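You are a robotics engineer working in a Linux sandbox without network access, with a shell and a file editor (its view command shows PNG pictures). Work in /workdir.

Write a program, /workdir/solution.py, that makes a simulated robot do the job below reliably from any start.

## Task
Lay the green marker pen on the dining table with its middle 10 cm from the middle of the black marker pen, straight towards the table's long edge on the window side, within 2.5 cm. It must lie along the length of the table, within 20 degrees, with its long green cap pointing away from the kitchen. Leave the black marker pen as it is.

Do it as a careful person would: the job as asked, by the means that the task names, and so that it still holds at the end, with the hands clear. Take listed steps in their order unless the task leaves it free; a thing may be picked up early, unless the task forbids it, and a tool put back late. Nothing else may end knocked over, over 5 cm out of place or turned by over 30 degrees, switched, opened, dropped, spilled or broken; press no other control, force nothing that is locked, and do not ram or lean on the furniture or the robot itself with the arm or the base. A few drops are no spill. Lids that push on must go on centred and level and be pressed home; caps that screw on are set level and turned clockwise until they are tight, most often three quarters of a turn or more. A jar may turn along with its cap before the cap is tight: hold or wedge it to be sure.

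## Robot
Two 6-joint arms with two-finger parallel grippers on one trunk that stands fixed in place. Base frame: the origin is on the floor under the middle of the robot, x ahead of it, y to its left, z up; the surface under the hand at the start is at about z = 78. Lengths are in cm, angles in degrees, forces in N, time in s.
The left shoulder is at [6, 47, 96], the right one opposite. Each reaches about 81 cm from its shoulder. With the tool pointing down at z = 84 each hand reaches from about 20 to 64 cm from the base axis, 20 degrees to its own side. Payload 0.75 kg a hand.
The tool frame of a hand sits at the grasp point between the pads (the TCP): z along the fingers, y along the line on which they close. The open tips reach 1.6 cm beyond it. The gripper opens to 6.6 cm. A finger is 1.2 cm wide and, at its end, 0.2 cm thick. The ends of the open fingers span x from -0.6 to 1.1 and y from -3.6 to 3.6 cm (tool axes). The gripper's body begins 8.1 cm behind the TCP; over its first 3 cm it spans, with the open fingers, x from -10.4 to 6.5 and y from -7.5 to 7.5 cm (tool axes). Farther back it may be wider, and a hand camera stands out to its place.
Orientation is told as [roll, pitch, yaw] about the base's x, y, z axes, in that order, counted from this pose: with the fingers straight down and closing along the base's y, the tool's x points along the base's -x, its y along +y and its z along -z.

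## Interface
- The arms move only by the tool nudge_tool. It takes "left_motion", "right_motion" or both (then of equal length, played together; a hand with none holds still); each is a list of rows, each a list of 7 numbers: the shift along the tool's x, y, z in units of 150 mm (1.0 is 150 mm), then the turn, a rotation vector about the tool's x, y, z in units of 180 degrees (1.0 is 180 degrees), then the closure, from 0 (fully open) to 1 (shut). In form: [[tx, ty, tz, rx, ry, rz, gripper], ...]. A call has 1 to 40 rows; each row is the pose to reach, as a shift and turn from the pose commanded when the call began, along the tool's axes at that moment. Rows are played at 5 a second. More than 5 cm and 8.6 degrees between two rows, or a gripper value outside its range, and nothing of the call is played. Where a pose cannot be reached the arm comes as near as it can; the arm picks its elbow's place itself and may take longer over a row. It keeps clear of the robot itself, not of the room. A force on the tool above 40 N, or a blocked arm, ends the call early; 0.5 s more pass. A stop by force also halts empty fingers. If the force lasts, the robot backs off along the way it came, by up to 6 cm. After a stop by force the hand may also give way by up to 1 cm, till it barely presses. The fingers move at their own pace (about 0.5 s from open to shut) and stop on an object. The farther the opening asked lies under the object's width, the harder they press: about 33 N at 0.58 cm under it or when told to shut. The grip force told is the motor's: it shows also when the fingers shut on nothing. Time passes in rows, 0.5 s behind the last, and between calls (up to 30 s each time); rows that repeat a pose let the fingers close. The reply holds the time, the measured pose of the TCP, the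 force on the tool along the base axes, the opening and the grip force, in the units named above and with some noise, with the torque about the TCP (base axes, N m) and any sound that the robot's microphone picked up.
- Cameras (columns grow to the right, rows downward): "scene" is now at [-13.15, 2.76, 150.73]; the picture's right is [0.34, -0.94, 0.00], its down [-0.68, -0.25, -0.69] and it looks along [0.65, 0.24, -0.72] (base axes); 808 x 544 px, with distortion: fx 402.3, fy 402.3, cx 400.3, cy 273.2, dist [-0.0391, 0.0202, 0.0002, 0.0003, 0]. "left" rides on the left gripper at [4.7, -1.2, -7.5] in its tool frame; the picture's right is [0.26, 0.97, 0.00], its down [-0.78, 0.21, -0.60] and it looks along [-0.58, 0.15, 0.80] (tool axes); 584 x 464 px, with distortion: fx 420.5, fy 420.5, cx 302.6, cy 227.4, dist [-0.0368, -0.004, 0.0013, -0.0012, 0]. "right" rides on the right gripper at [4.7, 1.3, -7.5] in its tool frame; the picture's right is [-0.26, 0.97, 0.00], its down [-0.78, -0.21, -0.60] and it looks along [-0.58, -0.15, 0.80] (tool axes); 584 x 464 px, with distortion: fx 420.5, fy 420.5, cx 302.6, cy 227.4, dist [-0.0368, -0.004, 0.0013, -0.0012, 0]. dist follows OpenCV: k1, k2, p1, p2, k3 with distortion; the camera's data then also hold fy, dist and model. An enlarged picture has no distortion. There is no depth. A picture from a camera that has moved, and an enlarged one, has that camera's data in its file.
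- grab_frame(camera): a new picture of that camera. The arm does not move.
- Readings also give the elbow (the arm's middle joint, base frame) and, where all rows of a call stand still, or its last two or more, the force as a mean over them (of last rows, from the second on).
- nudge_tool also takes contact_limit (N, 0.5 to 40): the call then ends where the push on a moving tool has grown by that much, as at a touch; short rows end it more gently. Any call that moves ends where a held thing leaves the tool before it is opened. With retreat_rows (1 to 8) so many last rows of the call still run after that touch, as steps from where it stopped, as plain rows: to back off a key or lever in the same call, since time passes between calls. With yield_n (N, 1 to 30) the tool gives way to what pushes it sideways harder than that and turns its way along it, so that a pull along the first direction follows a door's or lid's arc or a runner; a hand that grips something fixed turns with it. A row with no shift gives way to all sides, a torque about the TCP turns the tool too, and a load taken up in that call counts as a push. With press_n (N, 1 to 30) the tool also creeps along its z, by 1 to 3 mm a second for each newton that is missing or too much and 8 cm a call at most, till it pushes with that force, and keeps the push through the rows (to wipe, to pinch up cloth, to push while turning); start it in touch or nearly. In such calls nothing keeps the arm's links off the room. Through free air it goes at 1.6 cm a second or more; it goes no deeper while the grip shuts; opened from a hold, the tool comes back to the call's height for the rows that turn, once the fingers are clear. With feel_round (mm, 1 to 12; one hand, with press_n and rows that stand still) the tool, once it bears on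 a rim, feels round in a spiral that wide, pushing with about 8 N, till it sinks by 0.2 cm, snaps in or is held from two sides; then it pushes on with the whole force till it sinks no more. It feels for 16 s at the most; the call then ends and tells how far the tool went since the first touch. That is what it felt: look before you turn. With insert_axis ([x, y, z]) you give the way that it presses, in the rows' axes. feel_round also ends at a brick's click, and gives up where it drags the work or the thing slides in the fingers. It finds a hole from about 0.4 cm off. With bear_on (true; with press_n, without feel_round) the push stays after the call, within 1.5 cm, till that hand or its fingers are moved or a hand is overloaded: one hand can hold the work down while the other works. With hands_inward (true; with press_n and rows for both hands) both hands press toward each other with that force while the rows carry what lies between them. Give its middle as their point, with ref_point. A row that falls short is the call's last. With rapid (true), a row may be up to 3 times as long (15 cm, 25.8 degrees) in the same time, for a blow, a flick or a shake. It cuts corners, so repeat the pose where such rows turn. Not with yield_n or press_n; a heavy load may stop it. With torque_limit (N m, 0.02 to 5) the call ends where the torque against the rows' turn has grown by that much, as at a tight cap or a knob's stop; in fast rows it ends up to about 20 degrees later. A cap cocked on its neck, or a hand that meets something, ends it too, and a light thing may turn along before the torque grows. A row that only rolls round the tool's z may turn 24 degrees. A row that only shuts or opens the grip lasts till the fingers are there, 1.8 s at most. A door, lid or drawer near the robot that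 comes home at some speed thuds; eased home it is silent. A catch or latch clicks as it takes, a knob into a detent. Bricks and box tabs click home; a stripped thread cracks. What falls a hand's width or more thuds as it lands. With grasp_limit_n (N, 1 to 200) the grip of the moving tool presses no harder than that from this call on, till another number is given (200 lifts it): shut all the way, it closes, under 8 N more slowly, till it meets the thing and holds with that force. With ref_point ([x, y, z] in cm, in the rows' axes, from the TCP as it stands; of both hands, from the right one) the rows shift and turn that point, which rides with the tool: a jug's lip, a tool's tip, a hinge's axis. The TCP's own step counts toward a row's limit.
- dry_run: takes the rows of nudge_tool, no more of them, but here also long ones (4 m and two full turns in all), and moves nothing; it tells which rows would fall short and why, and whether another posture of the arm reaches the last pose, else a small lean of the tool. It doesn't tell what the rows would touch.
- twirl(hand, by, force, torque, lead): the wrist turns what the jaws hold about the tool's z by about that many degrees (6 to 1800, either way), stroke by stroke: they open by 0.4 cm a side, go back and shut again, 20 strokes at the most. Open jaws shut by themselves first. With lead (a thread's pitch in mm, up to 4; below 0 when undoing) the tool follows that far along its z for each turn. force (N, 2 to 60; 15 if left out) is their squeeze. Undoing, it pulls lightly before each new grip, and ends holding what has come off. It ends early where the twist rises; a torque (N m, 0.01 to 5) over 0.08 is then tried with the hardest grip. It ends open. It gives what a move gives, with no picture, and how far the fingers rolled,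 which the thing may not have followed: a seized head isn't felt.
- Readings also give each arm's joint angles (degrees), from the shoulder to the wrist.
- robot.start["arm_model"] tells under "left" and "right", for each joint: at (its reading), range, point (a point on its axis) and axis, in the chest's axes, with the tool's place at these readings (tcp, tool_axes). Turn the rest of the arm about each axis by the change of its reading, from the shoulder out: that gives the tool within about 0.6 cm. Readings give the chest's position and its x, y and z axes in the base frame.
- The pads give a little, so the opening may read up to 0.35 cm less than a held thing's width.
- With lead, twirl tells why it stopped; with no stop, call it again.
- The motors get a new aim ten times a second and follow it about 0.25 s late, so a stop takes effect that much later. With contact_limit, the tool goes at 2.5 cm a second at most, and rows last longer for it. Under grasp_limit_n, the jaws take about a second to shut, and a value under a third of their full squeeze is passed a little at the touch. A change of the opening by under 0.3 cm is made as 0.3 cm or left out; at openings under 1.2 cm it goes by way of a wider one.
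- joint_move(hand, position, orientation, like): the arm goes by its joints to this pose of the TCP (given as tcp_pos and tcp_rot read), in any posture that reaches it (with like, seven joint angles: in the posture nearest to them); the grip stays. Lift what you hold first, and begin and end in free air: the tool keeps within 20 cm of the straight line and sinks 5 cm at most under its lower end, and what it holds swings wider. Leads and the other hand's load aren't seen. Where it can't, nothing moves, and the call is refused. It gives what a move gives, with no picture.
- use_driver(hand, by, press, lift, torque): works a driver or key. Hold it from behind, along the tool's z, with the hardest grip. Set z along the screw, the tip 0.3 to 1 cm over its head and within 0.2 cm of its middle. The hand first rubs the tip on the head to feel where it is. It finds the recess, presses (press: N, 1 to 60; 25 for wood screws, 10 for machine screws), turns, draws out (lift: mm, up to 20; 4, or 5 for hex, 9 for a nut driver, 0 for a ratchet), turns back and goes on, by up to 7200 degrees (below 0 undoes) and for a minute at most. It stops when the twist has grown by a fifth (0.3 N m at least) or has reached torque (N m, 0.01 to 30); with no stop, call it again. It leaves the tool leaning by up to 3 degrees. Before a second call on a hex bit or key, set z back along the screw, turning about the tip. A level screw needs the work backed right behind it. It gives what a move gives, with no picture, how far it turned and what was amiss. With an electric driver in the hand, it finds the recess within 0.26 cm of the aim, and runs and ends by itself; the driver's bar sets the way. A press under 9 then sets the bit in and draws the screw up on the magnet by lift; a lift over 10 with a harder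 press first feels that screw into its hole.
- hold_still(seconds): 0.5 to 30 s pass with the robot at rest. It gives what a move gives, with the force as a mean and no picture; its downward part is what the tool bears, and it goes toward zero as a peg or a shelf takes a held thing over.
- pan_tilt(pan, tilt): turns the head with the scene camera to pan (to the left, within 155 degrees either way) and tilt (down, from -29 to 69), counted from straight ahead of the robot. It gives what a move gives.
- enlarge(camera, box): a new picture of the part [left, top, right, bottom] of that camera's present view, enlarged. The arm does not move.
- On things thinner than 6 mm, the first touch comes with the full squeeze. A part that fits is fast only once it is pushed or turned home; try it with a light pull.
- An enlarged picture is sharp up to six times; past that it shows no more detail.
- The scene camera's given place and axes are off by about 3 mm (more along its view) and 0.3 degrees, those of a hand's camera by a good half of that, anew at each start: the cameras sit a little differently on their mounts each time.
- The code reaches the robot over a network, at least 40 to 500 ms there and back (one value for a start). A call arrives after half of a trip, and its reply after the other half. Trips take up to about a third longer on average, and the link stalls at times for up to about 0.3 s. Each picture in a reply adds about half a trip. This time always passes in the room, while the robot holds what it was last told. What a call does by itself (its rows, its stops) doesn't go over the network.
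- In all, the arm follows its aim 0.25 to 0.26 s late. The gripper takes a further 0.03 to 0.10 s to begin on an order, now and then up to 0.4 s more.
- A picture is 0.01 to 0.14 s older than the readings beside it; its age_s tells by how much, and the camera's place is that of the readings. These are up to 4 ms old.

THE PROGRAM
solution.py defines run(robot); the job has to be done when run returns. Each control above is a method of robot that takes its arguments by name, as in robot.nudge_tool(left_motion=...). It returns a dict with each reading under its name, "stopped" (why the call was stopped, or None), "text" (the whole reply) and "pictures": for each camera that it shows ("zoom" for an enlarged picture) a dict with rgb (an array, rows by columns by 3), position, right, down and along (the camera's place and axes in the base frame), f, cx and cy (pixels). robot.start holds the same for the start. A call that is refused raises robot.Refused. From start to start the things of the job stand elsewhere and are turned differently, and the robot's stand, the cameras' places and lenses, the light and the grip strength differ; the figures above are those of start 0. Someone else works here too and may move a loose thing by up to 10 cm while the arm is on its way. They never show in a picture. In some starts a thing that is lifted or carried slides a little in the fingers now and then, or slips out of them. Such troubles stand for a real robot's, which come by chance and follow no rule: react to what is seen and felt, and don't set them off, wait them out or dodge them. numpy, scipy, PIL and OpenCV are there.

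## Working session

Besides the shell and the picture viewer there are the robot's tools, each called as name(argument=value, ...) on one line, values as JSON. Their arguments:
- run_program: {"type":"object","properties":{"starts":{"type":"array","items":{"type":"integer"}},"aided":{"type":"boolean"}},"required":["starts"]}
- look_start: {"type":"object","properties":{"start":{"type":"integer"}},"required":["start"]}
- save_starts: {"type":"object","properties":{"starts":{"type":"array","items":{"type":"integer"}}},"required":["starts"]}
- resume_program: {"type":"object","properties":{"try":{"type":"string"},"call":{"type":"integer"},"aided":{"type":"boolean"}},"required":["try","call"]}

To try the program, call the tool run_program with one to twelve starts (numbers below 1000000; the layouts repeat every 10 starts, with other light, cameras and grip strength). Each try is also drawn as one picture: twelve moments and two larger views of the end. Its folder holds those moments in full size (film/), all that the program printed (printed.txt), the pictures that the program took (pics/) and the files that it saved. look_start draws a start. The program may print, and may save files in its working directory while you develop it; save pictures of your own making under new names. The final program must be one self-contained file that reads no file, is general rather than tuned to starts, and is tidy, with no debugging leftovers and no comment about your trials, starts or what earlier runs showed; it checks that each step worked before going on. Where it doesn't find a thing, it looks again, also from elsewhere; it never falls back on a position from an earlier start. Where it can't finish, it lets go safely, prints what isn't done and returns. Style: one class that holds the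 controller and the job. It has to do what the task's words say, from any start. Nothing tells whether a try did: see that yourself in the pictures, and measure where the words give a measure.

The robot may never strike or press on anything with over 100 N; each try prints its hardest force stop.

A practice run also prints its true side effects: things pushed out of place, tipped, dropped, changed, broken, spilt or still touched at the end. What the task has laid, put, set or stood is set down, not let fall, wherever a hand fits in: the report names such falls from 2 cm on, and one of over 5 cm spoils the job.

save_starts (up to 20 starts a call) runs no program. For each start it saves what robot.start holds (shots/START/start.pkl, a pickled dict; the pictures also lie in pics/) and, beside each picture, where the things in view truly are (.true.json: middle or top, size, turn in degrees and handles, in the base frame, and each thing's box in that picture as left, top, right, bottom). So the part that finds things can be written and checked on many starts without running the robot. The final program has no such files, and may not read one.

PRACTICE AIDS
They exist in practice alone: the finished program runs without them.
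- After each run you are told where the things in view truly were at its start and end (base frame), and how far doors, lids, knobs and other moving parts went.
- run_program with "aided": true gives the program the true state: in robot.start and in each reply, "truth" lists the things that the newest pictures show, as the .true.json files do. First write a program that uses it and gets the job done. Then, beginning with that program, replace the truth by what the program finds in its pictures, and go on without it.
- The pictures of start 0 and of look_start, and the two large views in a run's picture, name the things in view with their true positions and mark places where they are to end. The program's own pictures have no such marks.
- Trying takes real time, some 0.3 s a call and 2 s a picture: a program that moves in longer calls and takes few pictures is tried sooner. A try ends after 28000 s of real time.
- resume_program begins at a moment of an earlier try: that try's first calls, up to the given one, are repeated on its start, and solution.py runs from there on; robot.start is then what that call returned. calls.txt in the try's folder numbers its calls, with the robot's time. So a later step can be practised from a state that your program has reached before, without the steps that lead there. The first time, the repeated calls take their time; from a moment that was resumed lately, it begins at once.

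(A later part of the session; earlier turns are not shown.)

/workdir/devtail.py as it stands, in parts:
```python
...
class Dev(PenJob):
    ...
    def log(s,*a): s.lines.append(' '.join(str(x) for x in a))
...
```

View /workdir/runs/009_start24/film.png

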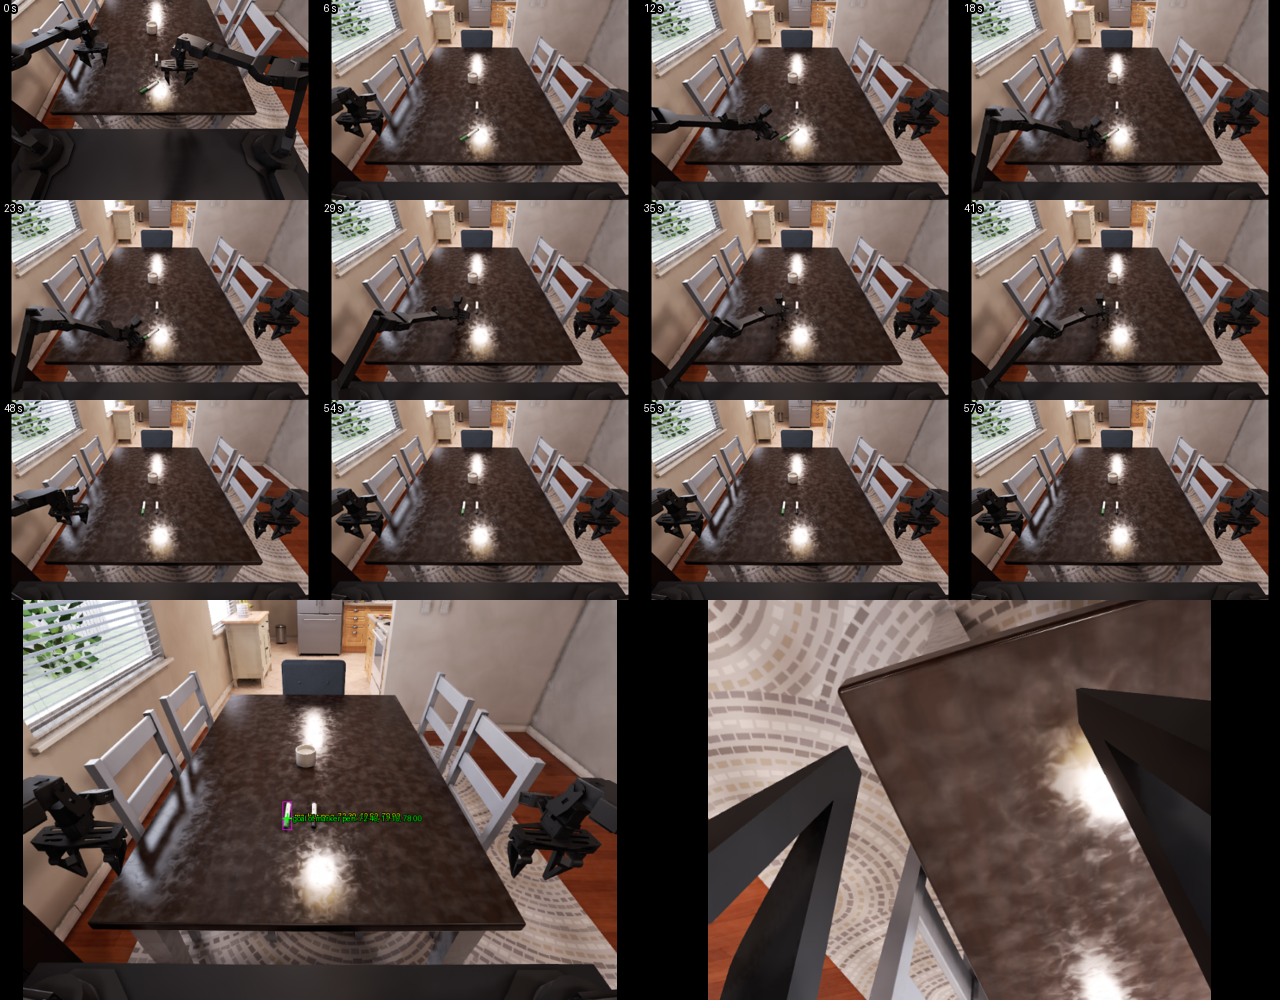

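```bash
cd /workdir && tail -10 runs/009_start24/calls.txt; for r in 007_start22 007_start23 007_start26; do echo == $r; grep -v "    fit" runs/$r/log.txt | grep -A9 -E "CARRY from" | cut -c1-200; grep -E "NEAR|INHAND|LOWER|grip" runs/$r/log.txt | cut -c1-200; done
```

```text
36 44.1 s nudge_tool
37 45.0 s nudge_tool
38 48.2 s nudge_tool
39 49.2 s nudge_tool
40 53.5 s joint_move
41 54.6 s pan_tilt
42 54.6 s grab_frame
43 55.4 s enlarge
44 56.3 s enlarge
45 57.3 s enlarge
== 007_start22
CARRY from [ 44.75 -10.38  79.74 -50.4   -0.3   -0.1 ]
  t=28.3 right d=[0.  0.  3.6 0.  0.  0. ] -> [ 44.19 -10.91  80.67 -50.69  -0.1   -2.9 ] F=[-2.3, -2.3, -8.8] op=1.55 
  t=31.2 right d=[ 2.73 -5.71  0.25 25.5  -0.05  2.85] -> [ 47.06 -16.3   81.46 -25.2   -0.3    0.4 ] F=[19.1, 14.3, -5.7] op=1.55 
  t=34.1 right d=[ 2.04 -6.56  0.13 25.2   0.3  -0.4 ] -> [ 49.19 -22.73  81.61   0.1    0.1    0.6 ] F=[19.3, 11.4, -4.4] op=1.55 
CARRY end True
  pic 7 right None
NEAR [ 0.07 -0.06 -0.38  0.24  0.8 ] [0.85]
INHAND 0.0 -0.07
  t=36.0 right d=[-0.16 -0.13 -0.7  -0.1  -0.1  -0.6 ] -> [ 49.19 -22.9   81.42   0.     0.4    0.4 ] F=[4.1, 2.3, -3.8] op=1.55 
  t=37.1 right d=[-0.    0.   -0.35 -0.   -0.   -0.  ] -> [ 49.24 -22.84  81.45   0.01   0.6    0.5 ] F=[4.8, 2.4, -0.3] op=1.55 
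NEAR [ 0.4  -0.34 -0.29 -0.39  1.19] [0.96]
LOWER True [ 44.86 -10.28  79.31 -50.71   0.     0.  ] [-0.02 -0.05  0.44  0.31 -0.2   0.  ]
  grip 0 1.57 32.5 [ 44.75 -10.38  79.74 -50.4   -0.3   -0.1 ] [2.7, 3.6, 7.5] None
NEAR [ 0.07 -0.06 -0.38  0.24  0.8 ] [0.85]
INHAND 0.0 -0.07
LOWER True [ 49.03 -22.86  79.31   0.     0.     0.  ] [0.12 0.04 0.38 0.01 1.   0.5 ]
  grip 4.35 4.28 0.0 [ 49.24 -23.02  79.74   0.41   1.     0.3 ] [11.0, 4.3, 3.3] None
== 007_start23
CARRY from [ 53.82   3.84  79.81 -56.15  30.2    0.09]
  t=28.9 left d=[0.  0.  3.6 0.  0.  0. ] -> [ 53.2    4.35  80.24 -56.11  27.3   -0.8 ] F=[1.7, -1.3, -10.0] op=1.68 
  t=31.7 left d=[-4.69 -2.48  0.25 28.04  2.8   0.84] -> [ 48.81   1.67  80.88 -28.25  31.    -0.09] F=[16.2, -19.1, -8.2] op=1.68 
  t=34.6 left d=[-5.61 -1.77  0.25 28.25 -1.    0.09] -> [43.47 -0.4  83.59 -0.04 31.51 -1.36] F=[-12.0, 20.8, 2.1] op=1.68 
CARRY end True
  pic 7 left None
NEAR [ 0.5   0.06 -0.1   0.14  2.54] [0.73]
INHAND -1.0 -1.5
  t=36.4 left d=[-0.77  0.3  -1.97  0.04 -1.51  1.36] -> [42.87 -0.2  82.12  0.15 30.5  -0.26] F=[2.8, -3.7, 5.2] op=1.68 
  t=37.2 left d=[-0.    0.   -0.35 -0.   -0.    0.  ] -> [42.79 -0.18 81.75  0.3  30.2  -0.17] F=[0.8, -2.5, 3.7] op=1.68 
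--
CARRY from [43.21  1.58 79.97  3.9  24.8   0.  ]
  t=73.4 right d=[0.  0.  3.6 0.  0.  0. ] -> [42.92  1.05 80.61  4.03 23.22 -2.02] F=[0.8, 0.1, -8.9] op=1.57 
  t=75.0 right d=[ 4.5  -3.92  0.25 -1.43  1.65  2.02] -> [47.39 -2.53 81.39  2.38 25.    0.18] F=[15.9, 21.7, -6.7] op=1.57 
  t=76.5 right d=[ 4.24 -4.8   0.25 -1.08 -0.07 -0.18] -> [51.76 -7.62 81.63  1.38 24.7   0.18] F=[19.7, 21.6, -5.5] op=1.57 
  t=77.9 right d=[ 4.08 -4.16  0.17 -1.38  0.3  -0.18] -> [ 55.44 -11.84  81.7   -0.06  24.7    0.09] F=[0.9, 2.3, -4.9] op=1.57 
CARRY end True
  pic 14 right None
NEAR [ 0.09  0.1  -0.35 -0.65  0.82] [0.83]
INHAND -1.0 -1.09
  t=79.3 right d=[ 0.32  0.06 -0.53  0.06  0.3  -0.09] -> [ 55.9  -11.67  82.28  -0.06  25.4    0.72] F=[-11.7, -9.1, -1.3] op=1.57 
NEAR [-1.2  -0.1   0.06 -6.   -0.99] [0.84]
LOWER True [ 53.61   3.69  80.02 -56.4   30.     0.  ] [ 0.22 -0.02 -0.09  0.4   0.4   0.17]
  grip 0 1.68 26.1 [ 53.82   3.84  79.81 -56.15  30.2    0.09] [-3.6, 4.7, 4.9] None
NEAR [ 0.5   0.06 -0.1   0.14  2.54] [0.73]
INHAND -1.0 -1.5
LOWER True [42.7  -0.1  80.02  0.   30.    0.  ] [ 0.17 -0.27  0.04 -0.    0.6  -0.34]
  grip 4.4799999999999995 4.48 0.0 [42.75 -0.51 80.1  -0.   30.4  -0.35] [-4.0, 6.7, 4.6] None
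NEAR [-0.83  1.02 -0.33 -2.98  0.82] [0.9]
LOWER True [43.45  1.53 79.57  3.82 25.    0.  ] [-0.1   0.04  0.46  0.23  0.2  -0.09]
  grip 0 1.57 28.4 [43.21  1.58 79.97  3.9  24.8   0.  ] [-1.2, 0.2, 4.1] None
NEAR [ 0.09  0.1  -0.35 -0.65  0.82] [0.83]
INHAND -1.0 -1.09
LOWER True [ 55.76 -11.78  79.57   0.    25.     0.  ] [0.18 0.16 0.46 0.05 1.1  0.72]
  grip 4.37 4.2 0.0 [ 56.03 -12.39  80.08  -0.22  25.5   -0.45] [-16.7, -17.3, 10.4] None
== 007_start26
CARRY from [ 45.05  -1.11  79.94 -51.31  -5.13   5.68]
  t=24.8 right d=[0.  0.  3.6 0.  0.  0. ] -> [ 44.52  -1.67  80.82 -51.32  -4.61   2.79] F=[-3.0, -4.2, -8.1] op=1.55 
  t=26.9 right d=[ 3.36 -5.64  0.25 12.97 -0.49  2.97] -> [ 47.87  -7.1   81.46 -38.4   -5.43   6.37] F=[21.9, 20.1, -5.2] op=1.55 
  t=28.4 right d=[ 2.84 -6.4   0.25 13.    0.37 -0.53] -> [ 50.76 -13.24  81.65 -25.54  -5.03   6.18] F=[21.9, 16.3, -6.2] op=1.55 
  t=30.1 right d=[ 2.78 -6.46  0.25 13.09 -0.   -0.26] -> [ 53.33 -19.73  81.83 -12.8   -5.63   6.07] F=[7.8, 4.3, -6.5] op=1.55 
  t=31.6 right d=[ 3.04 -6.17  0.18 13.3   0.63 -0.07] -> [ 56.42 -25.77  83.29   0.7   -4.13   6.98] F=[-16.2, -5.5, -3.5] op=1.55 
CARRY end True
  pic 7 right None
NEAR [ 0.41  0.08 -0.92  0.07 -1.13] [0.87]
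INHAND 0.0 -0.39
NEAR [ 0.02  0.49  0.06 -1.44 -3.15] [0.96]
LOWER True [ 44.93  -1.23  79.79 -51.42  -5.     6.  ] [ 0.05 -0.01  0.27  0.15  0.08 -0.52]
  grip 0 1.55 32.5 [ 45.05  -1.11  79.94 -51.31  -5.13   5.68] [2.3, 0.7, 4.3] None
NEAR [ 0.41  0.08 -0.92  0.07 -1.13] [0.87]
INHAND 0.0 -0.39
LOWER True [ 55.98 -25.9   79.79   0.5   -5.     6.  ] [0.22 0.2  0.39 0.14 0.68 0.08]
  grip 4.35 4.36 0.1 [ 56.21 -25.7   80.21   0.64  -4.32   6.08] [-0.5, -0.7, 0.9] None
```

run_program(starts=[25,27,28,29,30,32,34,44,61,33,35,36])

```text
start 25: the program ran to its end; ended at 276 s after 185 calls; force stops 0; side effects: none; picture: runs/010_start25/film.png
truly, at the start (base frame, cm): marker pen middle [58.0, 19.2, 78.9], turned 130.0 degrees; marker pen middle [65.8, -21.0, 78.9], turned -180.0 degrees
truly, at the end (base frame, cm): marker pen middle [65.9, -10.8, 78.9], turned -178.0 degrees
T [ 58.84  18.35 -50.23] [ 66.76 -22.25   0.31] left 0.0 15.0 [0. 0. 0. 0.] [46.   4.  -0.5]
T [46.91  3.93  3.7 ] [ 66.76 -22.25   0.32] right -2.0 40.0 [0. 0. 6. 0.] [ 66.85 -12.25  -0.5 ]
T [ 68.49 -12.43  -4.59] [ 66.76 -22.26   0.41] right -4.0 45.0 [0. 0. 0. 0.] [ 66.84 -12.26  -0.5 ]
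STOP 147.7 stopped in row 4 (right hand): the held thing left the tool; the commanded pose is now the measured one
The green pen slipped out; looking again.
T [67.43 -8.75  7.09] [ 66.75 -22.26   0.41] right -4.0 40.0 [0. 0. 0. 0.] [ 66.84 -12.26  -0.5 ]
T [ 72.14 -11.5   -3.2 ] [ 66.76 -22.25   0.36] right -5.0 45.0 [0. 4. 0. 4.] [ 66.85 -12.26  -0.5 ]
Done: the green pen lies 0.2 cm and 2 degrees from its goal.

start 27: the program ran to its end; ended at 121 s after 88 calls; force stops 0; side effects: none; picture: runs/010_start27/film.png
truly, at the start (base frame, cm): marker pen middle [51.2, -2.6, 78.9], turned 130.0 degrees; marker pen middle [64.8, -24.0, 78.9], turned -180.0 degrees
truly, at the end (base frame, cm): marker pen middle [65.7, -13.7, 78.9], turned 180.0 degrees
T [ 50.83  -1.79 -50.35] [ 64.4  -23.19   0.3 ] left -2.0 30.0 [0. 0. 0. 0.] [50.   0.   0.5]
T [50.53 -0.35  1.72] [ 64.41 -23.17   0.36] right -2.0 35.0 [0. 0. 0. 0.] [ 64.32 -13.17   0.5 ]
Done: the green pen lies 1.0 cm and 1 degrees from its goal.

start 28: the program ran to its end; ended at 109 s after 86 calls; force stops 0; side effects: none; picture: runs/010_start28/film.png
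truly, at the start (base frame, cm): marker pen middle [51.0, 0.2, 78.9], turned 130.0 degrees; marker pen middle [69.2, -24.6, 78.9], turned -180.0 degrees
truly, at the end (base frame, cm): marker pen middle [70.1, -14.7, 78.9], turned -175.0 degrees
T [ 51.24   0.65 -50.01] [ 69.71 -24.31   0.77] left -1.0 25.0 [0. 0. 0. 0.] [46.  0.  0.]
T [46.13 -0.55 -4.  ] [ 69.71 -24.31   0.75] right -4.0 35.0 [0. 0. 6. 0.] [ 69.71 -14.31   0.  ]
Done: the green pen lies 0.8 cm and 4 degrees from its goal.

start 29: the program ran to its end; ended at 92 s after 70 calls; force stops 0; side effects: marker pen was let fall 3 cm into its place; picture: runs/010_start29/film.png
truly, at the start (base frame, cm): marker pen middle [51.1, 5.7, 78.9], turned 130.0 degrees; marker pen middle [62.0, -28.1, 78.9], turned -180.0 degrees
truly, at the end (base frame, cm): marker pen middle [61.9, -17.5, 78.8], turned 175.0 degrees; marker pen middle [62.0, -28.1, 78.9], turned -180.0 degrees
T [ 50.72   5.8  -49.85] [ 61.8  -28.1    0.34] left -1.0 25.0 [0. 0. 0. 0.] [46.  0.  0.]
T [46.1  -0.23 -0.56] [ 61.8  -28.1    0.34] right -1.0 25.0 [0. 0. 0. 0.] [ 61.8 -18.1   0. ]
STOP 80.3 stopped in row 4 (right hand): the held thing left the tool; the commanded pose is now the measured one
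The green pen slipped out; looking again.
Done: the green pen lies 0.7 cm and 5 degrees from its goal.

start 30: the program ran to its end; ended at 115 s after 82 calls; force stops 0; side effects: none; picture: runs/010_start30/film.png
truly, at the start (base frame, cm): marker pen middle [44.3, 6.4, 78.9], turned 130.0 degrees; marker pen middle [71.4, -29.1, 78.9], turned -180.0 degrees
truly, at the end (base frame, cm): marker pen middle [72.1, -19.0, 78.9], turned 176.0 degrees
T [ 44.49   6.22 -50.14] [ 71.61 -29.49  -0.05] left 0.0 15.0 [0. 0. 0. 0.] [46.  4.  0.]
T [45.82  3.71  1.93] [ 71.61 -29.49  -0.05] right -2.0 45.0 [0. 0. 0. 0.] [ 71.61 -19.49   0.  ]
Done: the green pen lies 0.7 cm and 4 degrees from its goal.

start 32: the program ran to its end; ended at 70 s after 44 calls; force stops 0; side effects: none; picture: runs/010_start32/film.png
truly, at the start (base frame, cm): marker pen middle [45.1, -10.1, 78.9], turned 130.0 degrees; marker pen middle [49.1, -32.5, 78.9], turned -180.0 degrees
truly, at the end (base frame, cm): marker pen middle [48.8, -23.0, 78.9], turned -179.0 degrees; marker pen middle [49.1, -32.5, 78.9], turned -180.0 degrees; potted fern middle [23.1, 78.6, 115.0], turned 90.0 degrees
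T [ 45.33 -10.08 -50.16] [ 49.53 -32.55   0.5 ] right 0.0 0.0 [0. 0. 0. 0.] [ 49.45 -22.55   0.5 ]
Done: the green pen lies 0.6 cm and 1 degrees from its goal.

start 34: the program ran to its end; ended at 72 s after 45 calls; force stops 0; side effects: none; picture: runs/010_start34/film.png
truly, at the start (base frame, cm): marker pen middle [47.6, 5.2, 78.9], turned 130.0 degrees; marker pen middle [72.4, 1.1, 78.9], turned -180.0 degrees
truly, at the end (base frame, cm): marker pen middle [72.1, 11.1, 78.9], turned -179.0 degrees
T [ 47.25   5.56 -50.  ] [72.13  1.41 -0.49] left -4.0 35.0 [  0.   0. -12.  -4.] [72.13 11.41  0.  ]
Done: the green pen lies 0.3 cm and 0 degrees from its goal.

start 44: the program ran to its end; ended at 62 s after 45 calls; force stops 0; side effects: none; picture: runs/010_start44/film.png
truly, at the start (base frame, cm): marker pen middle [47.6, 5.2, 78.9], turned 130.0 degrees
truly, at the end (base frame, cm): marker pen middle [72.1, 10.8, 78.9], turned -179.0 degrees
T [ 47.08   5.15 -49.78] [71.8   0.99 -0.18] left -4.0 35.0 [  0.   0. -12.  -4.] [71.72 10.99  0.5 ]
Done: the green pen lies 0.4 cm and 0 degrees from its goal.

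start 61: the program ran to its end; ended at 55 s after 44 calls; force stops 0; side effects: none; picture: runs/010_start61/film.png
truly, at the start (base frame, cm): marker pen middle [51.6, 6.1, 78.9], turned 130.0 degrees; marker pen middle [56.2, -9.1, 78.9], turned -180.0 degrees
truly, at the end (base frame, cm): marker pen middle [55.9, 0.0, 78.9], turned -179.0 degrees
T [ 51.65   5.49 -50.11] [56.32 -9.8  -0.22] left -4.0 30.0 [ 0.  0. -6.  0.] [56.32  0.2   0.  ]
Done: the green pen lies 0.9 cm and 1 degrees from its goal.

start 33: the program ran to its end; ended at 136 s after 88 calls; force stops 0; side effects: none; picture: runs/010_start33/film.png
truly, at the start (base frame, cm): marker pen middle [55.1, 2.6, 78.9], turned 130.0 degrees; marker pen middle [57.5, -22.6, 78.9], turned -180.0 degrees
truly, at the end (base frame, cm): marker pen middle [58.0, -12.4, 78.9], turned -177.0 degrees; marker pen middle [57.5, -22.6, 78.9], turned -180.0 degrees
T [ 54.58   2.04 -49.99] [ 57.11 -23.12  -1.39] left -2.0 25.0 [0. 0. 0. 0.] [46.  0.  0.]
T [45.56  0.04  5.99] [ 57.11 -23.12  -1.35] right -1.0 20.0 [0. 0. 0. 0.] [ 57.11 -13.12   0.  ]
Done: the green pen lies 0.5 cm and 2 degrees from its goal.

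start 35: the program ran to its end; ended at 195 s after 159 calls; force stops 0; side effects: none; picture: runs/010_start35/film.png
truly, at the start (base frame, cm): marker pen middle [58.0, 19.2, 78.9], turned 130.0 degrees
truly, at the end (base frame, cm): marker pen middle [65.7, -11.3, 78.9], turned 177.0 degrees
T [ 58.09  19.66 -50.37] [ 66.01 -20.5    0.52] left 0.0 15.0 [0. 0. 0. 0.] [46.  4.  0.]
T [46.49  3.71  4.89] [ 66.02 -20.5    0.6 ] right -2.0 40.0 [0. 0. 6. 0.] [ 66.02 -10.5    0.  ]
T [ 67.83 -10.46  -2.98] [ 66.02 -20.5    0.6 ] right -4.0 45.0 [0. 0. 0. 0.] [ 66.02 -10.5    0.  ]
T [62.01 -1.3  -1.98] [ 66.02 -20.5    0.61] right -5.0 45.0 [0. 0. 0. 0.] [ 66.02 -10.5    0.  ]
Done: the green pen lies 0.3 cm and 3 degrees from its goal.

start 36: the program ran to its end; ended at 60 s after 41 calls; force stops 0; side effects: none; picture: runs/010_start36/film.png
truly, at the start (base frame, cm): marker pen middle [45.2, -1.0, 78.9], turned 130.0 degrees; marker pen middle [56.3, -35.6, 78.9], turned -180.0 degrees
truly, at the end (base frame, cm): marker pen middle [56.3, -25.9, 78.9], turned -179.0 degrees; marker pen middle [56.3, -35.6, 78.9], turned -180.0 degrees; potted fern middle [23.2, 83.6, 115.0], turned 90.0 degrees
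T [ 45.33  -1.25 -50.14] [ 56.62 -35.91   0.13] right 0.0 -5.0 [6. 0. 6. 0.] [ 56.62 -25.91   0.  ]
Done: the green pen lies 0.4 cm and 1 degrees from its goal.
```

```bash
cd /workdir && for r in 010_start25 010_start35; do echo == $r; grep -E "^PLAN|NEAR|INHAND|LOWER|grip|CARRY|stopped|out of reach" runs/$r/log.txt | cut -c1-190; done
```

```text
== 010_start25
PLAN [ 58.84  18.35  78.9  -50.23   0.  ] [ 66.76 -22.25  78.9    0.31   0.  ] {'hand': 'left', 'cost': np.float64(0.21593547999036228), 'target': array([46. ,  4. , 78.9, -0.5,  0. ]), 'fin
NEAR [-0.56  0.53 -0.   -5.35  2.36] [0.87]
LOWER True [ 58.14  19.08  79.83 -55.58  15.     0.  ] [ 0.11 -0.    0.19  0.23  0.3   0.19]
  grip 0 1.54 33.3 [ 58.26  19.1   80.   -55.25  15.2    0.19] [-15.1, 8.2, 3.1] None
CARRY from [ 58.26  19.1   80.   -55.25  15.2    0.19]
CARRY end True
NEAR [-0.42  0.12 -0.19 -0.48  2.36] [0.94]
INHAND 0.0 0.43
LOWER True [45.62  4.53 79.83 -0.5  15.    0.  ] [ 0.3  -0.38  0.73 -0.09  0.7  -0.67]
  grip 4.34 4.31 0.1 [45.81  4.32 80.27 -0.37 15.2   0.1 ] [-6.7, 9.2, 2.8] None
PLAN [46.91  3.93 78.9   3.7   0.  ] [ 66.76 -22.25  78.9    0.32   0.  ] {'hand': 'right', 'cost': np.float64(1.9194710679746998), 'target': array([ 66.85, -12.25,  78.9 ,  -0.5 ,   0.  ]),
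NEAR [-0.08  0.94  0.1   2.46  1.23] [0.74]
LOWER True [43.98  4.56 79.99  6.17 40.    0.  ] [-0.05  0.11  0.14  0.28  0.5  -0.3 ]
  grip 0 1.83 31.6 [43.99  4.71 80.08  6.43 40.3   0.15] [2.2, 6.4, 3.6] None
CARRY from [43.99  4.71 80.08  6.43 40.3   0.15]
CARRY end True
NEAR [-1.06  0.23  0.26 -0.47  1.41] [0.7]
INHAND -2.0 -0.94
LOWER True [ 64.88 -11.42  80.07  -0.5   40.     6.  ] [ 0.24  0.02 -0.18  0.24  0.81  0.45]
  grip 4.63 4.62 0.0 [ 64.94 -10.78  80.17   0.41  40.84   6.76] [-2.7, -0.3, 4.8] None
PLAN [ 68.49 -12.43  78.9   -4.59   0.  ] [ 66.76 -22.26  78.9    0.41   0.  ] {'hand': 'right', 'cost': np.float64(2.573733259449725), 'target': array([ 66.84, -12.26,  78.9 ,  -0.5 ,   0. 
NEAR [-0.5   1.31  0.07  3.1   0.35] [0.68]
LOWER True [ 62.98 -10.99  79.95  -1.49  45.     0.  ] [ 0.26  0.24  0.11  0.57  0.9  -0.21]
  grip 0 1.83 31.5 [ 63.27 -10.84  79.95  -1.06  45.4    0.14] [-3.9, -5.1, 3.3] None
CARRY from [ 63.27 -10.84  79.95  -1.06  45.4    0.14]
  t=147.7 right d=[-0.3   6.23  0.8   1.07  1.39  1.01] -> [62.73 -4.96 85.76 -0.32 46.52  1.31] F=[-17.5, -17.8, -0.3] op=0.0 stopped in row 4 (right hand): the held thing left the tool; th
     J [[44.7, 64.9, 0.0, 32.5, -39.2, 52.6, 61.6]] ["right joints allow a turn about the tool's z of: [110.0, -230.0]", 'stopped in row 4 (right hand): the held thing left the tool; the com
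CARRY end False
  grip 2.8 2.79 0.1 [62.7  -4.94 85.74 -0.22 46.52  1.31] [8.0, 8.5, 1.4] None
PLAN [67.43 -8.75 78.9   7.09  0.  ] [ 66.75 -22.26  78.9    0.41   0.  ] {'hand': 'right', 'cost': np.float64(2.3348424692962695), 'target': array([ 66.84, -12.26,  78.9 ,  -0.5 ,   0.  ]),
NEAR [-1.12  1.13 -0.05  3.3  -0.78] [0.65]
LOWER True [61.53 -8.51 79.94 10.39 40.    0.  ] [ 0.03  0.16 -0.05  0.58  0.7  -0.38]
  grip 0 1.91 32.4 [61.66 -8.52 79.8  10.39 40.5   0.23] [-9.0, -7.6, 5.0] None
CARRY from [61.66 -8.52 79.8  10.39 40.5   0.23]
CARRY end True
NEAR [ 0.46  0.07 -0.06  0.53  0.02] [0.56]
INHAND -4.0 -4.45
     J [[38.1, 69.8, 0.0, 31.7, -32.9, 48.5, 53.9]] ['right hand out of reach, approached as far as the arm can: row 1 (row 1: joint 2 at its end (1 is at the shoulder); short by 0.4 cm and 
LOWER True [73.82 -3.94 79.94 -0.5  40.    0.  ] [-7.72 -6.29 -0.07  0.4   1.6   0.45]
  grip 4.6899999999999995 4.64 0.0 [65.82 -9.74 80.01  0.66 41.3   0.53] [-1.6, 0.6, 3.0] None
PLAN [ 72.14 -11.5   78.9   -3.2    0.  ] [ 66.76 -22.25  78.9    0.36   0.  ] {'hand': 'right', 'cost': np.float64(5.234642843679972), 'target': array([ 66.85, -12.26,  78.9 ,  -0.5 ,   0. 
NEAR [-0.75  1.38 -0.05  2.71  0.04] [0.58]
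LOWER True [ 65.39 -10.48  79.86   3.5   45.     0.  ] [ 0.09  0.15  0.1   0.58  0.8  -0.21]
  grip 0 1.87 30.4 [ 65.51 -10.5   79.87   3.7   45.6    0.  ] [-1.4, 0.7, 5.6] None
CARRY from [ 65.51 -10.5   79.87   3.7   45.6    0.  ]
CARRY end True
NEAR None None
INHAND -5.0 -5.0
LOWER True [ 60.1  -11.24  79.86   3.5   45.     0.  ] [0.21 0.22 0.13 0.82 1.4  0.69]
  grip 4.67 4.62 0.1 [ 60.04 -10.52  80.08   4.74  46.51   0.89] [1.4, 4.1, 2.5] None
PLAN [ 66.87 -12.04  78.9    1.76   0.  ] [ 66.75 -22.26  78.9    0.45   0.  ] {'hand': 'right', 'cost': np.float64(1.9803816018757936), 'target': array([ 66.84, -12.26,  78.9 ,  -0.5 ,   0.
== 010_start35
PLAN [ 58.09  19.66  78.9  -50.37   0.  ] [ 66.01 -20.5   78.9    0.52   0.  ] {'hand': 'left', 'cost': np.float64(0.20210206395271005), 'target': array([46. ,  4. , 78.9,  0. ,  0. ]), 'fin
NEAR [ 0.16 -1.03 -0.22 -3.99  2.29] [0.86]
LOWER True [ 58.11  18.83  79.61 -54.36  15.     0.  ] [ 0.08 -0.07  0.4   0.04  0.    0.29]
  grip 0 1.54 33.0 [ 58.29  18.86  79.97 -54.6   15.     0.39] [-10.4, 6.1, 4.3] None
CARRY from [ 58.29  18.86  79.97 -54.6   15.     0.39]
CARRY end True
NEAR [-0.21 -0.   -0.42 -0.3   3.32] [0.88]
INHAND 0.0 0.22
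LOWER True [46.13  2.97 79.61  0.   15.    0.  ] [ 0.07 -0.31  0.33 -0.13  0.5  -0.1 ]
  grip 4.34 4.17 0.0 [46.24  3.23 79.96 -0.12 15.3   0.68] [5.9, -7.3, 14.1] None
PLAN [46.49  3.71 78.9   4.89  0.  ] [ 66.02 -20.5   78.9    0.6    0.  ] {'hand': 'right', 'cost': np.float64(1.910076064436293), 'target': array([ 66.02, -10.5 ,  78.9 ,   0.  ,   0.  ]), 
NEAR [ 0.85 -0.71 -0.02  3.13  1.86] [0.84]
LOWER True [44.51  2.6  79.85  8.01 40.    0.  ] [-0.1   0.16  0.27  0.56  0.2  -0.38]
  grip 0 1.71 33.3 [44.43  2.68 80.06  8.21 39.7  -0.23] [-9.0, -16.5, 2.8] None
CARRY from [44.43  2.68 80.06  8.21 39.7  -0.23]
CARRY end True
NEAR [-1.09 -0.03  0.08 -0.6   1.1 ] [0.8]
INHAND -2.0 -0.91
LOWER True [ 65.02 -11.32  79.93   0.    40.     6.  ] [ 0.43  0.06 -0.05 -0.02  0.78  0.15]
  grip 4.51 4.41 0.0 [ 65.21 -10.62  80.13   0.9   40.7    6.31] [-3.8, -3.1, -0.1] None
PLAN [ 67.83 -10.46  78.9   -2.98   0.  ] [ 66.02 -20.5   78.9    0.6    0.  ] {'hand': 'right', 'cost': np.float64(2.7325069315478823), 'target': array([ 66.02, -10.5 ,  78.9 ,   0.  ,   0.
NEAR [-0.38 -0.56  0.36  2.    0.18] [0.81]
LOWER True [ 62.44 -10.93  80.25  -0.98  45.     0.  ] [ 0.17  0.08 -0.21  0.75  0.9  -0.42]
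  grip 0 1.81 31.7 [ 62.66 -11.14  79.96  -0.73  45.4   -0.42] [-3.8, -4.0, 4.7] None
CARRY from [ 62.66 -11.14  79.96  -0.73  45.4   -0.42]
CARRY end True
NEAR [ 0.83 -0.1   0.02  1.06  1.63] [0.54]
INHAND -4.0 -4.83
LOWER True [56.56 -1.88 80.25  0.   45.    0.  ] [ 0.12  0.1  -0.23  0.17  0.3   0.07]
  grip 4.609999999999999 4.56 0.1 [56.45 -1.26 80.14  0.86 45.7   0.35] [-4.5, -1.7, 6.2] None
PLAN [62.01 -1.3  78.9  -1.98  0.  ] [ 66.02 -20.5   78.9    0.61   0.  ] {'hand': 'right', 'cost': np.float64(4.233436273210489), 'target': array([ 66.02, -10.5 ,  78.9 ,   0.  ,   0.  ]), 
NEAR [-0.37 -0.49  0.56  2.33  0.6 ] [0.74]
LOWER True [55.63 -1.82 80.41  0.35 45.    0.  ] [-0.01  0.35 -0.27  0.27  0.4   0.21]
  grip 0 1.85 28.6 [55.69 -1.47 80.04  0.73 45.1   0.42] [-13.7, -17.3, 4.1] None
CARRY from [55.69 -1.47 80.04  0.73 45.1   0.42]
CARRY end True
NEAR [ 0.35 -0.22  0.14 -0.07  2.28] [0.6]
INHAND -5.0 -5.35
LOWER True [ 59.29 -10.99  80.41   0.    45.     0.  ] [ 0.18 -0.03 -0.39  0.27  1.    0.07]
  grip 4.64 4.54 0.0 [ 59.17 -10.35  80.14   1.29  46.1    0.28] [3.3, 3.9, 4.4] None
PLAN [ 65.86 -10.8   78.9   -2.77   0.  ] [ 66.02 -20.5   78.9    0.6    0.  ] {'hand': 'right', 'cost': np.float64(2.183239554098384), 'target': array([ 66.02, -10.5 ,  78.9 ,   0.  ,   0. 
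```

```bash
cd /workdir && grep -v -E "    fit|     J" runs/010_start29/log.txt | tail -22 | cut -c1-220; grep -H -E "out of reach|approached" runs/010_*/log.txt | cut -c1-300
```

```text
  t=67.8 right d=[-0.   -0.   -0.35 -0.   -0.    0.  ] -> [44.82  0.12 80.06  1.4  25.1  -0.  ] F=[-2.9, 1.1, 11.7] op=4.88 
  t=68.6 right d=[0.  0.  0.7 0.  0.  0. ] -> [44.81  0.09 80.06  1.52 25.1  -0.18] F=[-13.7, -18.1, 4.5] op=4.81 
LOWER True [44.81  0.09 80.05  1.33 25.    0.  ] [ 0.   -0.    0.01  0.19  0.1  -0.18]
  grip 0 1.66 22.1 [44.87 -0.   80.02  1.63 24.9  -0.36] [-10.2, -13.6, 4.9] None
  pic 12 scene [366, 221, 669, 426]
  pic 13 scene [439, 271, 595, 376]
CARRY from [44.87 -0.   80.02  1.63 24.9  -0.36]
  t=73.4 right d=[0.  0.  3.6 0.  0.  0. ] -> [44.44 -0.63 80.54  1.83 23.32 -2.48] F=[-2.6, -3.3, -9.4] op=1.66 
  t=75.3 right d=[ 4.34 -3.81  0.25 -0.61  1.6   2.21] -> [48.79 -4.02 81.24  0.85 25.1   0.54] F=[17.0, 22.7, -6.2] op=1.41 
  t=76.8 right d=[ 3.9  -4.85  0.25 -0.04 -0.15 -0.72] -> [52.65 -8.83 81.62  0.98 25.    0.18] F=[17.9, 19.2, -5.2] op=1.41 
  t=78.2 right d=[ 3.95 -4.48  0.25 -0.58 -0.03 -0.27] -> [ 56.3  -13.42  81.72   0.4   24.3    0.  ] F=[-3.3, -1.4, -7.0] op=1.41 
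  t=80.3 right d=[ 4.21 -4.33  0.25 -0.4   0.7   0.  ] -> [ 60.92 -17.47  83.98  -0.01  26.3    0.99] F=[3.9, 2.3, -0.2] op=0.0 stopped in row 4 (right hand): the held thing left the tool; the commanded pose is now the m
CARRY end False
  grip 2.8 2.81 0.1 [ 60.91 -17.52  83.98   0.05  26.3    0.72] [-4.1, -3.8, -0.6] None
  t=84.5 right d=[0. 0. 4. 0. 0. 0.] -> [ 60.53 -17.75  85.93  -0.14  24.6   -0.09] F=[-3.6, -1.6, -9.0] op=2.81 
  t=85.7 right d=[0.38 0.23 2.05 0.2  1.7  0.81] -> [ 60.82 -17.49  87.96   0.25  26.     0.72] F=[1.2, 0.0, -8.9] op=2.81 
  t=86.7 right d=[ 0.09 -0.03  6.02 -0.2   0.3  -0.  ] -> [ 61.11 -17.44  93.93   0.    26.6    0.8 ] F=[-3.4, -2.1, -7.8] op=2.81 
  t=89.8 right d=[-33.11 -26.56   9.07  -0.   -26.6   -0.8 ] -> [ 28.01 -44.01 103.63   0.07   2.4    1.7 ] F=[11.5, 1.8, 4.9] op=6.59 
  pic 14 scene [165, 169, 668, 507]
  pic 15 scene [395, 272, 550, 377]
  pic 16 scene [439, 271, 595, 376]
PLAN [ 61.57 -17.43  78.9   -4.98   0.  ] [ 61.8  -28.1   78.9    0.34   0.  ] {'hand': 'right', 'cost': np.float64(0.5325097970659481), 'target': array([ 61.8, -18.1,  78.9,   0. ,   0. ]), 'final': True, 'offset': np.f
runs/010_start25/log.txt:     J [[38.1, 69.8, 0.0, 31.7, -32.9, 48.5, 53.9]] ['right hand out of reach, approached as far as the arm can: row 1 (row 1: joint 2 at its end (1 is at the shoulder); short by 0.4 cm and 0.0 degrees)', "right joints allow a turn about the tool's z of: [120.0, -230.0]"]
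```

```bash
cd /workdir && for r in 010_start25 010_start35; do echo == $r; grep -A10 -E "^  grip 0 " runs/$r/log.txt | grep -E "grip|pic|fit" | cut -c1-110; done
cat > t9.py <<'EOF'
import re,glob,numpy as np
def nums(s): return [float(x) for x in re.findall(r'-?\d+\.?\d*(?:e-?\d+)?',s.replace('float64',''))]
import sys
for f in sorted(sum([glob.glob(f'runs/{p}*/log.txt') for p in sys.argv[1:]],[])):
    blocks=open(f).read().split('\nPLAN ')[1:]
    for a,b in zip(blocks,blocks[1:]):
        h=a.split('\n')[0]
        if 'target' not in h: continue
        g=nums(h.split(']')[0]); t=nums(h.split("'target': array(")[1].split(')')[0]); off,pitch=nums(h.split("'offset'")[1])[:2]
        near=re.findall(r'NEAR \[(.*?)\] \[(.*?)\]',a); ih=re.findall(r'INHAND (.*)',a)
        g2=nums(b.split(']')[0])
        print(f.split('/')[1],h.split("'hand': ")[1][1],off,pitch,'h0',round(g[3]),'err',np.round([g2[0]-t[0],g2[1]-t[1],g2[3]-t[3]],1),'hover',near[0] if near else None,'inhand',ih, 'SLIP' if 'left the tool' in a else '')
EOF
python3 t9.py 007 010
```

```text
== 010_start25
  grip 0 1.54 33.3 [ 58.26  19.1   80.   -55.25  15.2    0.19] [-15.1, 8.2, 3.1] None
  pic 5 scene [338, 207, 639, 410]
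    fit black [ 66.79 -22.23  78.9    0.99   0.  ] 0.9
    fit black [ 70.87 -22.44  78.9  177.86   0.  ] 0.47
    fit black [ 56.12 -19.85  78.9  148.02   0.  ] 0.41
    fit black [ 58.01 -18.93  78.9  126.84   0.  ] 0.4
    fit black [ 61.46 -19.78  78.9   48.31   0.  ] 0.37
    fit black [ 66.97 -11.88  78.9  143.35   0.  ] 0.36
  pic 6 scene [411, 256, 566, 361]
    fit black [ 66.77 -22.26  78.9    0.5    0.  ] 0.95
  grip 0 1.83 31.6 [43.99  4.71 80.08  6.43 40.3   0.15] [2.2, 6.4, 3.6] None
  pic 12 scene [338, 207, 639, 410]
    fit black [ 66.78 -22.23  78.9    0.97   0.  ] 0.9
    fit black [57.45  4.29 78.9  -3.8   0.  ] 0.62
    fit black [57.51  2.24 78.9  -6.8   0.  ] 0.6
    fit black [  48.51    2.69   78.9  -180.11    0.  ] 0.64
    fit black [57.59  4.03 78.9  14.88  0.  ] 0.63
    fit black [ 39.62  -0.49  78.9  -89.52   0.  ] 0.49
  pic 13 scene [411, 256, 566, 361]
    fit black [ 66.76 -22.26  78.9    0.46   0.  ] 0.95
  grip 0 1.83 31.5 [ 63.27 -10.84  79.95  -1.06  45.4    0.14] [-3.9, -5.1, 3.3] None
  pic 19 scene [338, 207, 639, 410]
    fit black [ 70.03 -14.35  78.9  178.14   0.  ] 0.71
    fit black [ 79.8  -17.58  78.9  -16.39   0.  ] 0.67
    fit black [ 79.96 -15.62  78.9  -14.73   0.  ] 0.61
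    fit black [45.11 -7.77 78.9  23.09  0.  ] 0.59
    fit black [ 59.96  -7.6   78.9  107.27   0.  ] 0.57
    fit black [ 55.57 -39.41  78.9   11.36   0.  ] 0.56
  pic 20 scene [378, 248, 533, 352]
    fit black [ 69.93 -14.33  78.9  178.65   0.  ] 0.7
  grip 0 1.91 32.4 [61.66 -8.52 79.8  10.39 40.5   0.23] [-9.0, -7.6, 5.0] None
  pic 25 scene [338, 207, 639, 410]
    fit black [ 80.22 -15.19  78.9   -6.7    0.  ] 0.76
    fit black [ 80.11 -12.46  78.9    4.08   0.  ] 0.74
    fit black [  70.4   -12.79   78.9  -185.15    0.  ] 0.63
    fit black [51.09 -6.   78.9  16.92  0.  ] 0.59
    fit black [  47.03  -12.67   78.9  -183.15    0.  ] 0.55
    fit black [51.32 -5.24 78.9  62.2   0.  ] 0.54
  pic 26 scene [378, 223, 532, 327]
    fit black [ 80.16 -15.12  78.9   -7.5    0.  ] 0.79
  grip 0 1.87 30.4 [ 65.51 -10.5   79.87   3.7   45.6    0.  ] [-1.4, 0.7, 5.6] None
  pic 32 scene [338, 207, 639, 410]
    fit black [47.15 -8.59 78.9  14.81  0.  ] 0.66
    fit black [ 82.68 -17.53  78.9  -14.85   0.  ] 0.63
    fit black [ 50.6   -8.48  78.9  180.91   0.  ] 0.64
    fit black [ 82.92 -14.74  78.9  -25.03   0.  ] 0.63
    fit black [  72.71  -13.35   78.9  -194.11    0.  ] 0.68
    fit black [  51.01   -6.87   78.9  -151.28    0.  ] 0.55
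  pic 33 scene [373, 241, 528, 345]
    fit black [  72.55  -13.51   78.9  -194.04    0.  ] 0.68
== 010_start35
  grip 0 1.54 33.0 [ 58.29  18.86  79.97 -54.6   15.     0.39] [-10.4, 6.1, 4.3] None
  pic 5 scene [339, 216, 609, 398]
    fit black [ 66.03 -20.48  78.9    0.51   0.  ] 0.91
    fit black [ 69.99 -20.68  78.9  177.31   0.  ] 0.52
    fit black [ 54.61 -19.5   78.9  174.89   0.  ] 0.42
    fit black [ 58.31 -17.12  78.9  120.37   0.  ] 0.39
    fit black [ 55.47 -18.28  78.9  149.3    0.  ] 0.41
    fit black [82.11 16.57 78.9   3.11  0.  ] 0.38
  pic 6 scene [405, 260, 544, 354]
    fit black [ 66.03 -20.5   78.9    0.55   0.  ] 0.94
  grip 0 1.71 33.3 [44.43  2.68 80.06  8.21 39.7  -0.23] [-9.0, -16.5, 2.8] None
  pic 12 scene [339, 216, 609, 398]
    fit black [ 66.03 -20.48  78.9    0.5    0.  ] 0.91
    fit black [  48.84    2.53   78.9  -168.72    0.  ] 0.69
    fit black [49.04 -8.03 78.9  17.73  0.  ] 0.59
    fit black [ 57.68   2.79  78.9  -11.88   0.  ] 0.59
    fit black [ 52.16  -0.84  78.9  -63.51   0.  ] 0.56
    fit black [ 40.49  -0.88  78.9  -87.52   0.  ] 0.53
  pic 13 scene [405, 260, 544, 354]
    fit black [ 66.02 -20.5   78.9    0.61   0.  ] 0.94
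  grip 0 1.81 31.7 [ 62.66 -11.14  79.96  -0.73  45.4   -0.42] [-3.8, -4.0, 4.7] None
  pic 19 scene [339, 216, 609, 398]
    fit black [ 62.81 -11.35  78.9  -19.19   0.  ] 0.69
    fit black [ 78.2  -15.85  78.9  -14.56   0.  ] 0.66
    fit black [  68.5  -12.9   78.9 -178.7    0. ] 0.66
    fit black [ 78.66 -13.    78.9   -3.01   0.  ] 0.66
    fit black [  56.11  -10.85   78.9  -172.91    0.  ] 0.58
    fit black [ 62.02 -13.69  78.9  -15.32   0.  ] 0.55
  pic 20 scene [373, 268, 512, 362]
    fit black [ 62.79 -11.31  78.9  -16.91   0.  ] 0.7
  grip 0 1.85 28.6 [55.69 -1.47 80.04  0.73 45.1   0.42] [-13.7, -17.3, 4.1] None
  pic 26 scene [339, 216, 609, 398]
    fit black [ 66.03 -20.48  78.9    0.45   0.  ] 0.91
    fit black [45.3  -2.01 78.9   8.25  0.  ] 0.75
    fit black [ 69.58  -3.99  78.9  -10.52   0.  ] 0.71
    fit black [ 49.07  -1.38  78.9  186.35   0.  ] 0.65
    fit black [ 60.01  -2.68  78.9  173.97   0.  ] 0.64
    fit black [69.99 -1.29 78.9   0.38  0.  ] 0.59
  pic 27 scene [405, 260, 544, 354]
    fit black [ 66.02 -20.5   78.9    0.6    0.  ] 0.94
007_start22 r 0.0 0.0 h0 -50 err [ 0.   0.  -0.5] hover (' 0.4  -0.34 -0.29 -0.39  1.19', '0.96') inhand ['0.0 -0.07'] 
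007_start23 l -1.0 30.0 h0 -50 err [-0.2  0.6  6.8] hover ('-1.2  -0.1   0.06 -6.   -0.99', '0.84') inhand ['-1.0 -1.5'] 
007_start23 r -1.0 25.0 h0 7 err [0.2 0.7 2.2] hover ('-0.83  1.02 -0.33 -2.98  0.82', '0.9') inhand ['-1.0 -1.09'] 
007_start26 r 0.0 -5.0 h0 -50 err [ 0.   0.4 -0.4] hover (' 0.02  0.49  0.06 -1.44 -3.15', '0.96') inhand ['0.0 -0.39'] 
010_start25 l 0.0 15.0 h0 -50 err [ 0.9 -0.1  4.2] hover ('-0.56  0.53 -0.   -5.35  2.36', '0.87') inhand ['0.0 0.43'] 
010_start25 r -2.0 40.0 h0 4 err [ 1.6 -0.2 -4.1] hover ('-0.08  0.94  0.1   2.46  1.23', '0.74') inhand ['-2.0 -0.94'] 
010_start25 r -4.0 45.0 h0 -5 err [0.6 3.5 7.6] hover ('-0.5   1.31  0.07  3.1   0.35', '0.68') inhand [] SLIP
010_start25 r -4.0 40.0 h0 7 err [ 5.3  0.8 -2.7] hover ('-1.12  1.13 -0.05  3.3  -0.78', '0.65') inhand ['-4.0 -4.45'] 
010_start25 r -5.0 45.0 h0 -3 err [0.  0.2 2.3] hover ('-0.75  1.38 -0.05  2.71  0.04', '0.58') inhand ['-5.0 -5.0'] 
010_start27 l -2.0 30.0 h0 -50 err [ 0.5 -0.4  1.2] hover (' 0.36 -0.8   0.54  1.44 -0.12', '0.82') inhand ['-2.0 -1.67'] 
010_start27 r -2.0 35.0 h0 2 err [ 0.9  0.2 -1. ] hover (' 0.85 -0.45  0.29  0.11  1.73', '0.66') inhand ['-2.0 -1.27'] 
010_start28 l -1.0 25.0 h0 -50 err [ 0.1 -0.6 -4. ] hover ('-0.21 -0.44  0.11  4.63 -1.08', '0.85') inhand ['-1.0 -1.02'] 
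010_start28 r -4.0 35.0 h0 -4 err [0.8 0.  4.3] hover ('-0.37 -2.11  0.03 -4.18 -3.2 ', '0.81') inhand ['-4.0 -4.06'] 
010_start29 l -1.0 25.0 h0 -50 err [ 0.1 -0.2 -0.6] hover (' 0.14  0.23  0.05  0.02 -1.52', '0.9') inhand ['-1.0 -0.7'] 
010_start29 r -1.0 25.0 h0 -1 err [-0.2  0.7 -5. ] hover ('0.18 0.36 0.17 1.88 1.79', '0.82') inhand [] SLIP
010_start30 l 0.0 15.0 h0 -50 err [-0.2 -0.3  1.9] hover ('-0.04  0.3   0.   -1.82 -1.31', '0.93') inhand ['0.0 -0.17'] 
010_start30 r -2.0 45.0 h0 2 err [ 0.6  0.1 -4.4] hover ('-0.25  1.89  0.79  4.68  3.38', '0.73') inhand ['-2.0 -1.46'] 
010_start32 r 0.0 0.0 h0 -50 err [-0.4 -0.4 -0.5] hover ('-0.17 -0.57 -0.14  0.67 -2.  ', '0.96') inhand ['0.0 -0.16'] 
010_start33 l -2.0 25.0 h0 -50 err [-0.4  0.   6. ] hover ('-0.07 -0.03 -0.06 -5.72 -0.57', '0.82') inhand ['-2.0 -2.39'] 
010_start33 r -1.0 20.0 h0 6 err [0.5 0.2 2. ] hover (' 0.66  1.06 -0.22 -3.26  0.94', '0.83') inhand ['-1.0 -0.8'] 
010_start34 l -4.0 35.0 h0 -50 err [-0.3  0.1  0. ] hover (' 0.09 -0.6  -0.03 -3.49 -0.43', '0.86') inhand ['-4.0 -4.26'] 
010_start35 l 0.0 15.0 h0 -50 err [ 0.5 -0.3  4.9] hover (' 0.16 -1.03 -0.22 -3.99  2.29', '0.86') inhand ['0.0 0.22'] 
010_start35 r -2.0 40.0 h0 5 err [ 1.8  0.  -3. ] hover (' 0.85 -0.71 -0.02  3.13  1.86', '0.84') inhand ['-2.0 -0.91'] 
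010_start35 r -4.0 45.0 h0 -3 err [-4.   9.2 -2. ] hover ('-0.38 -0.56  0.36  2.    0.18', '0.81') inhand ['-4.0 -4.83'] 
010_start35 r -5.0 45.0 h0 -2 err [-0.2 -0.3 -2.8] hover ('-0.37 -0.49  0.56  2.33  0.6 ', '0.74') inhand ['-5.0 -5.35'] 
010_start36 r 0.0 -5.0 h0 -50 err [-0.1 -0.4  0.7] hover ('-0.35 -0.27 -0.29  1.22 -1.14', '0.97') inhand ['0.0 -0.18'] 
010_start44 l -4.0 35.0 h0 -50 err [-0.3 -0.3  0.4] hover (' 0.4  -0.44 -0.08 -3.94  0.28', '0.85') inhand ['-4.0 -3.49'] 
010_start61 l -4.0 30.0 h0 -50 err [-0.3 -0.9  1. ] hover (' 0.24  0.26  0.02 -0.24  0.51', '0.84') inhand ['-4.0 -4.04'] 
```

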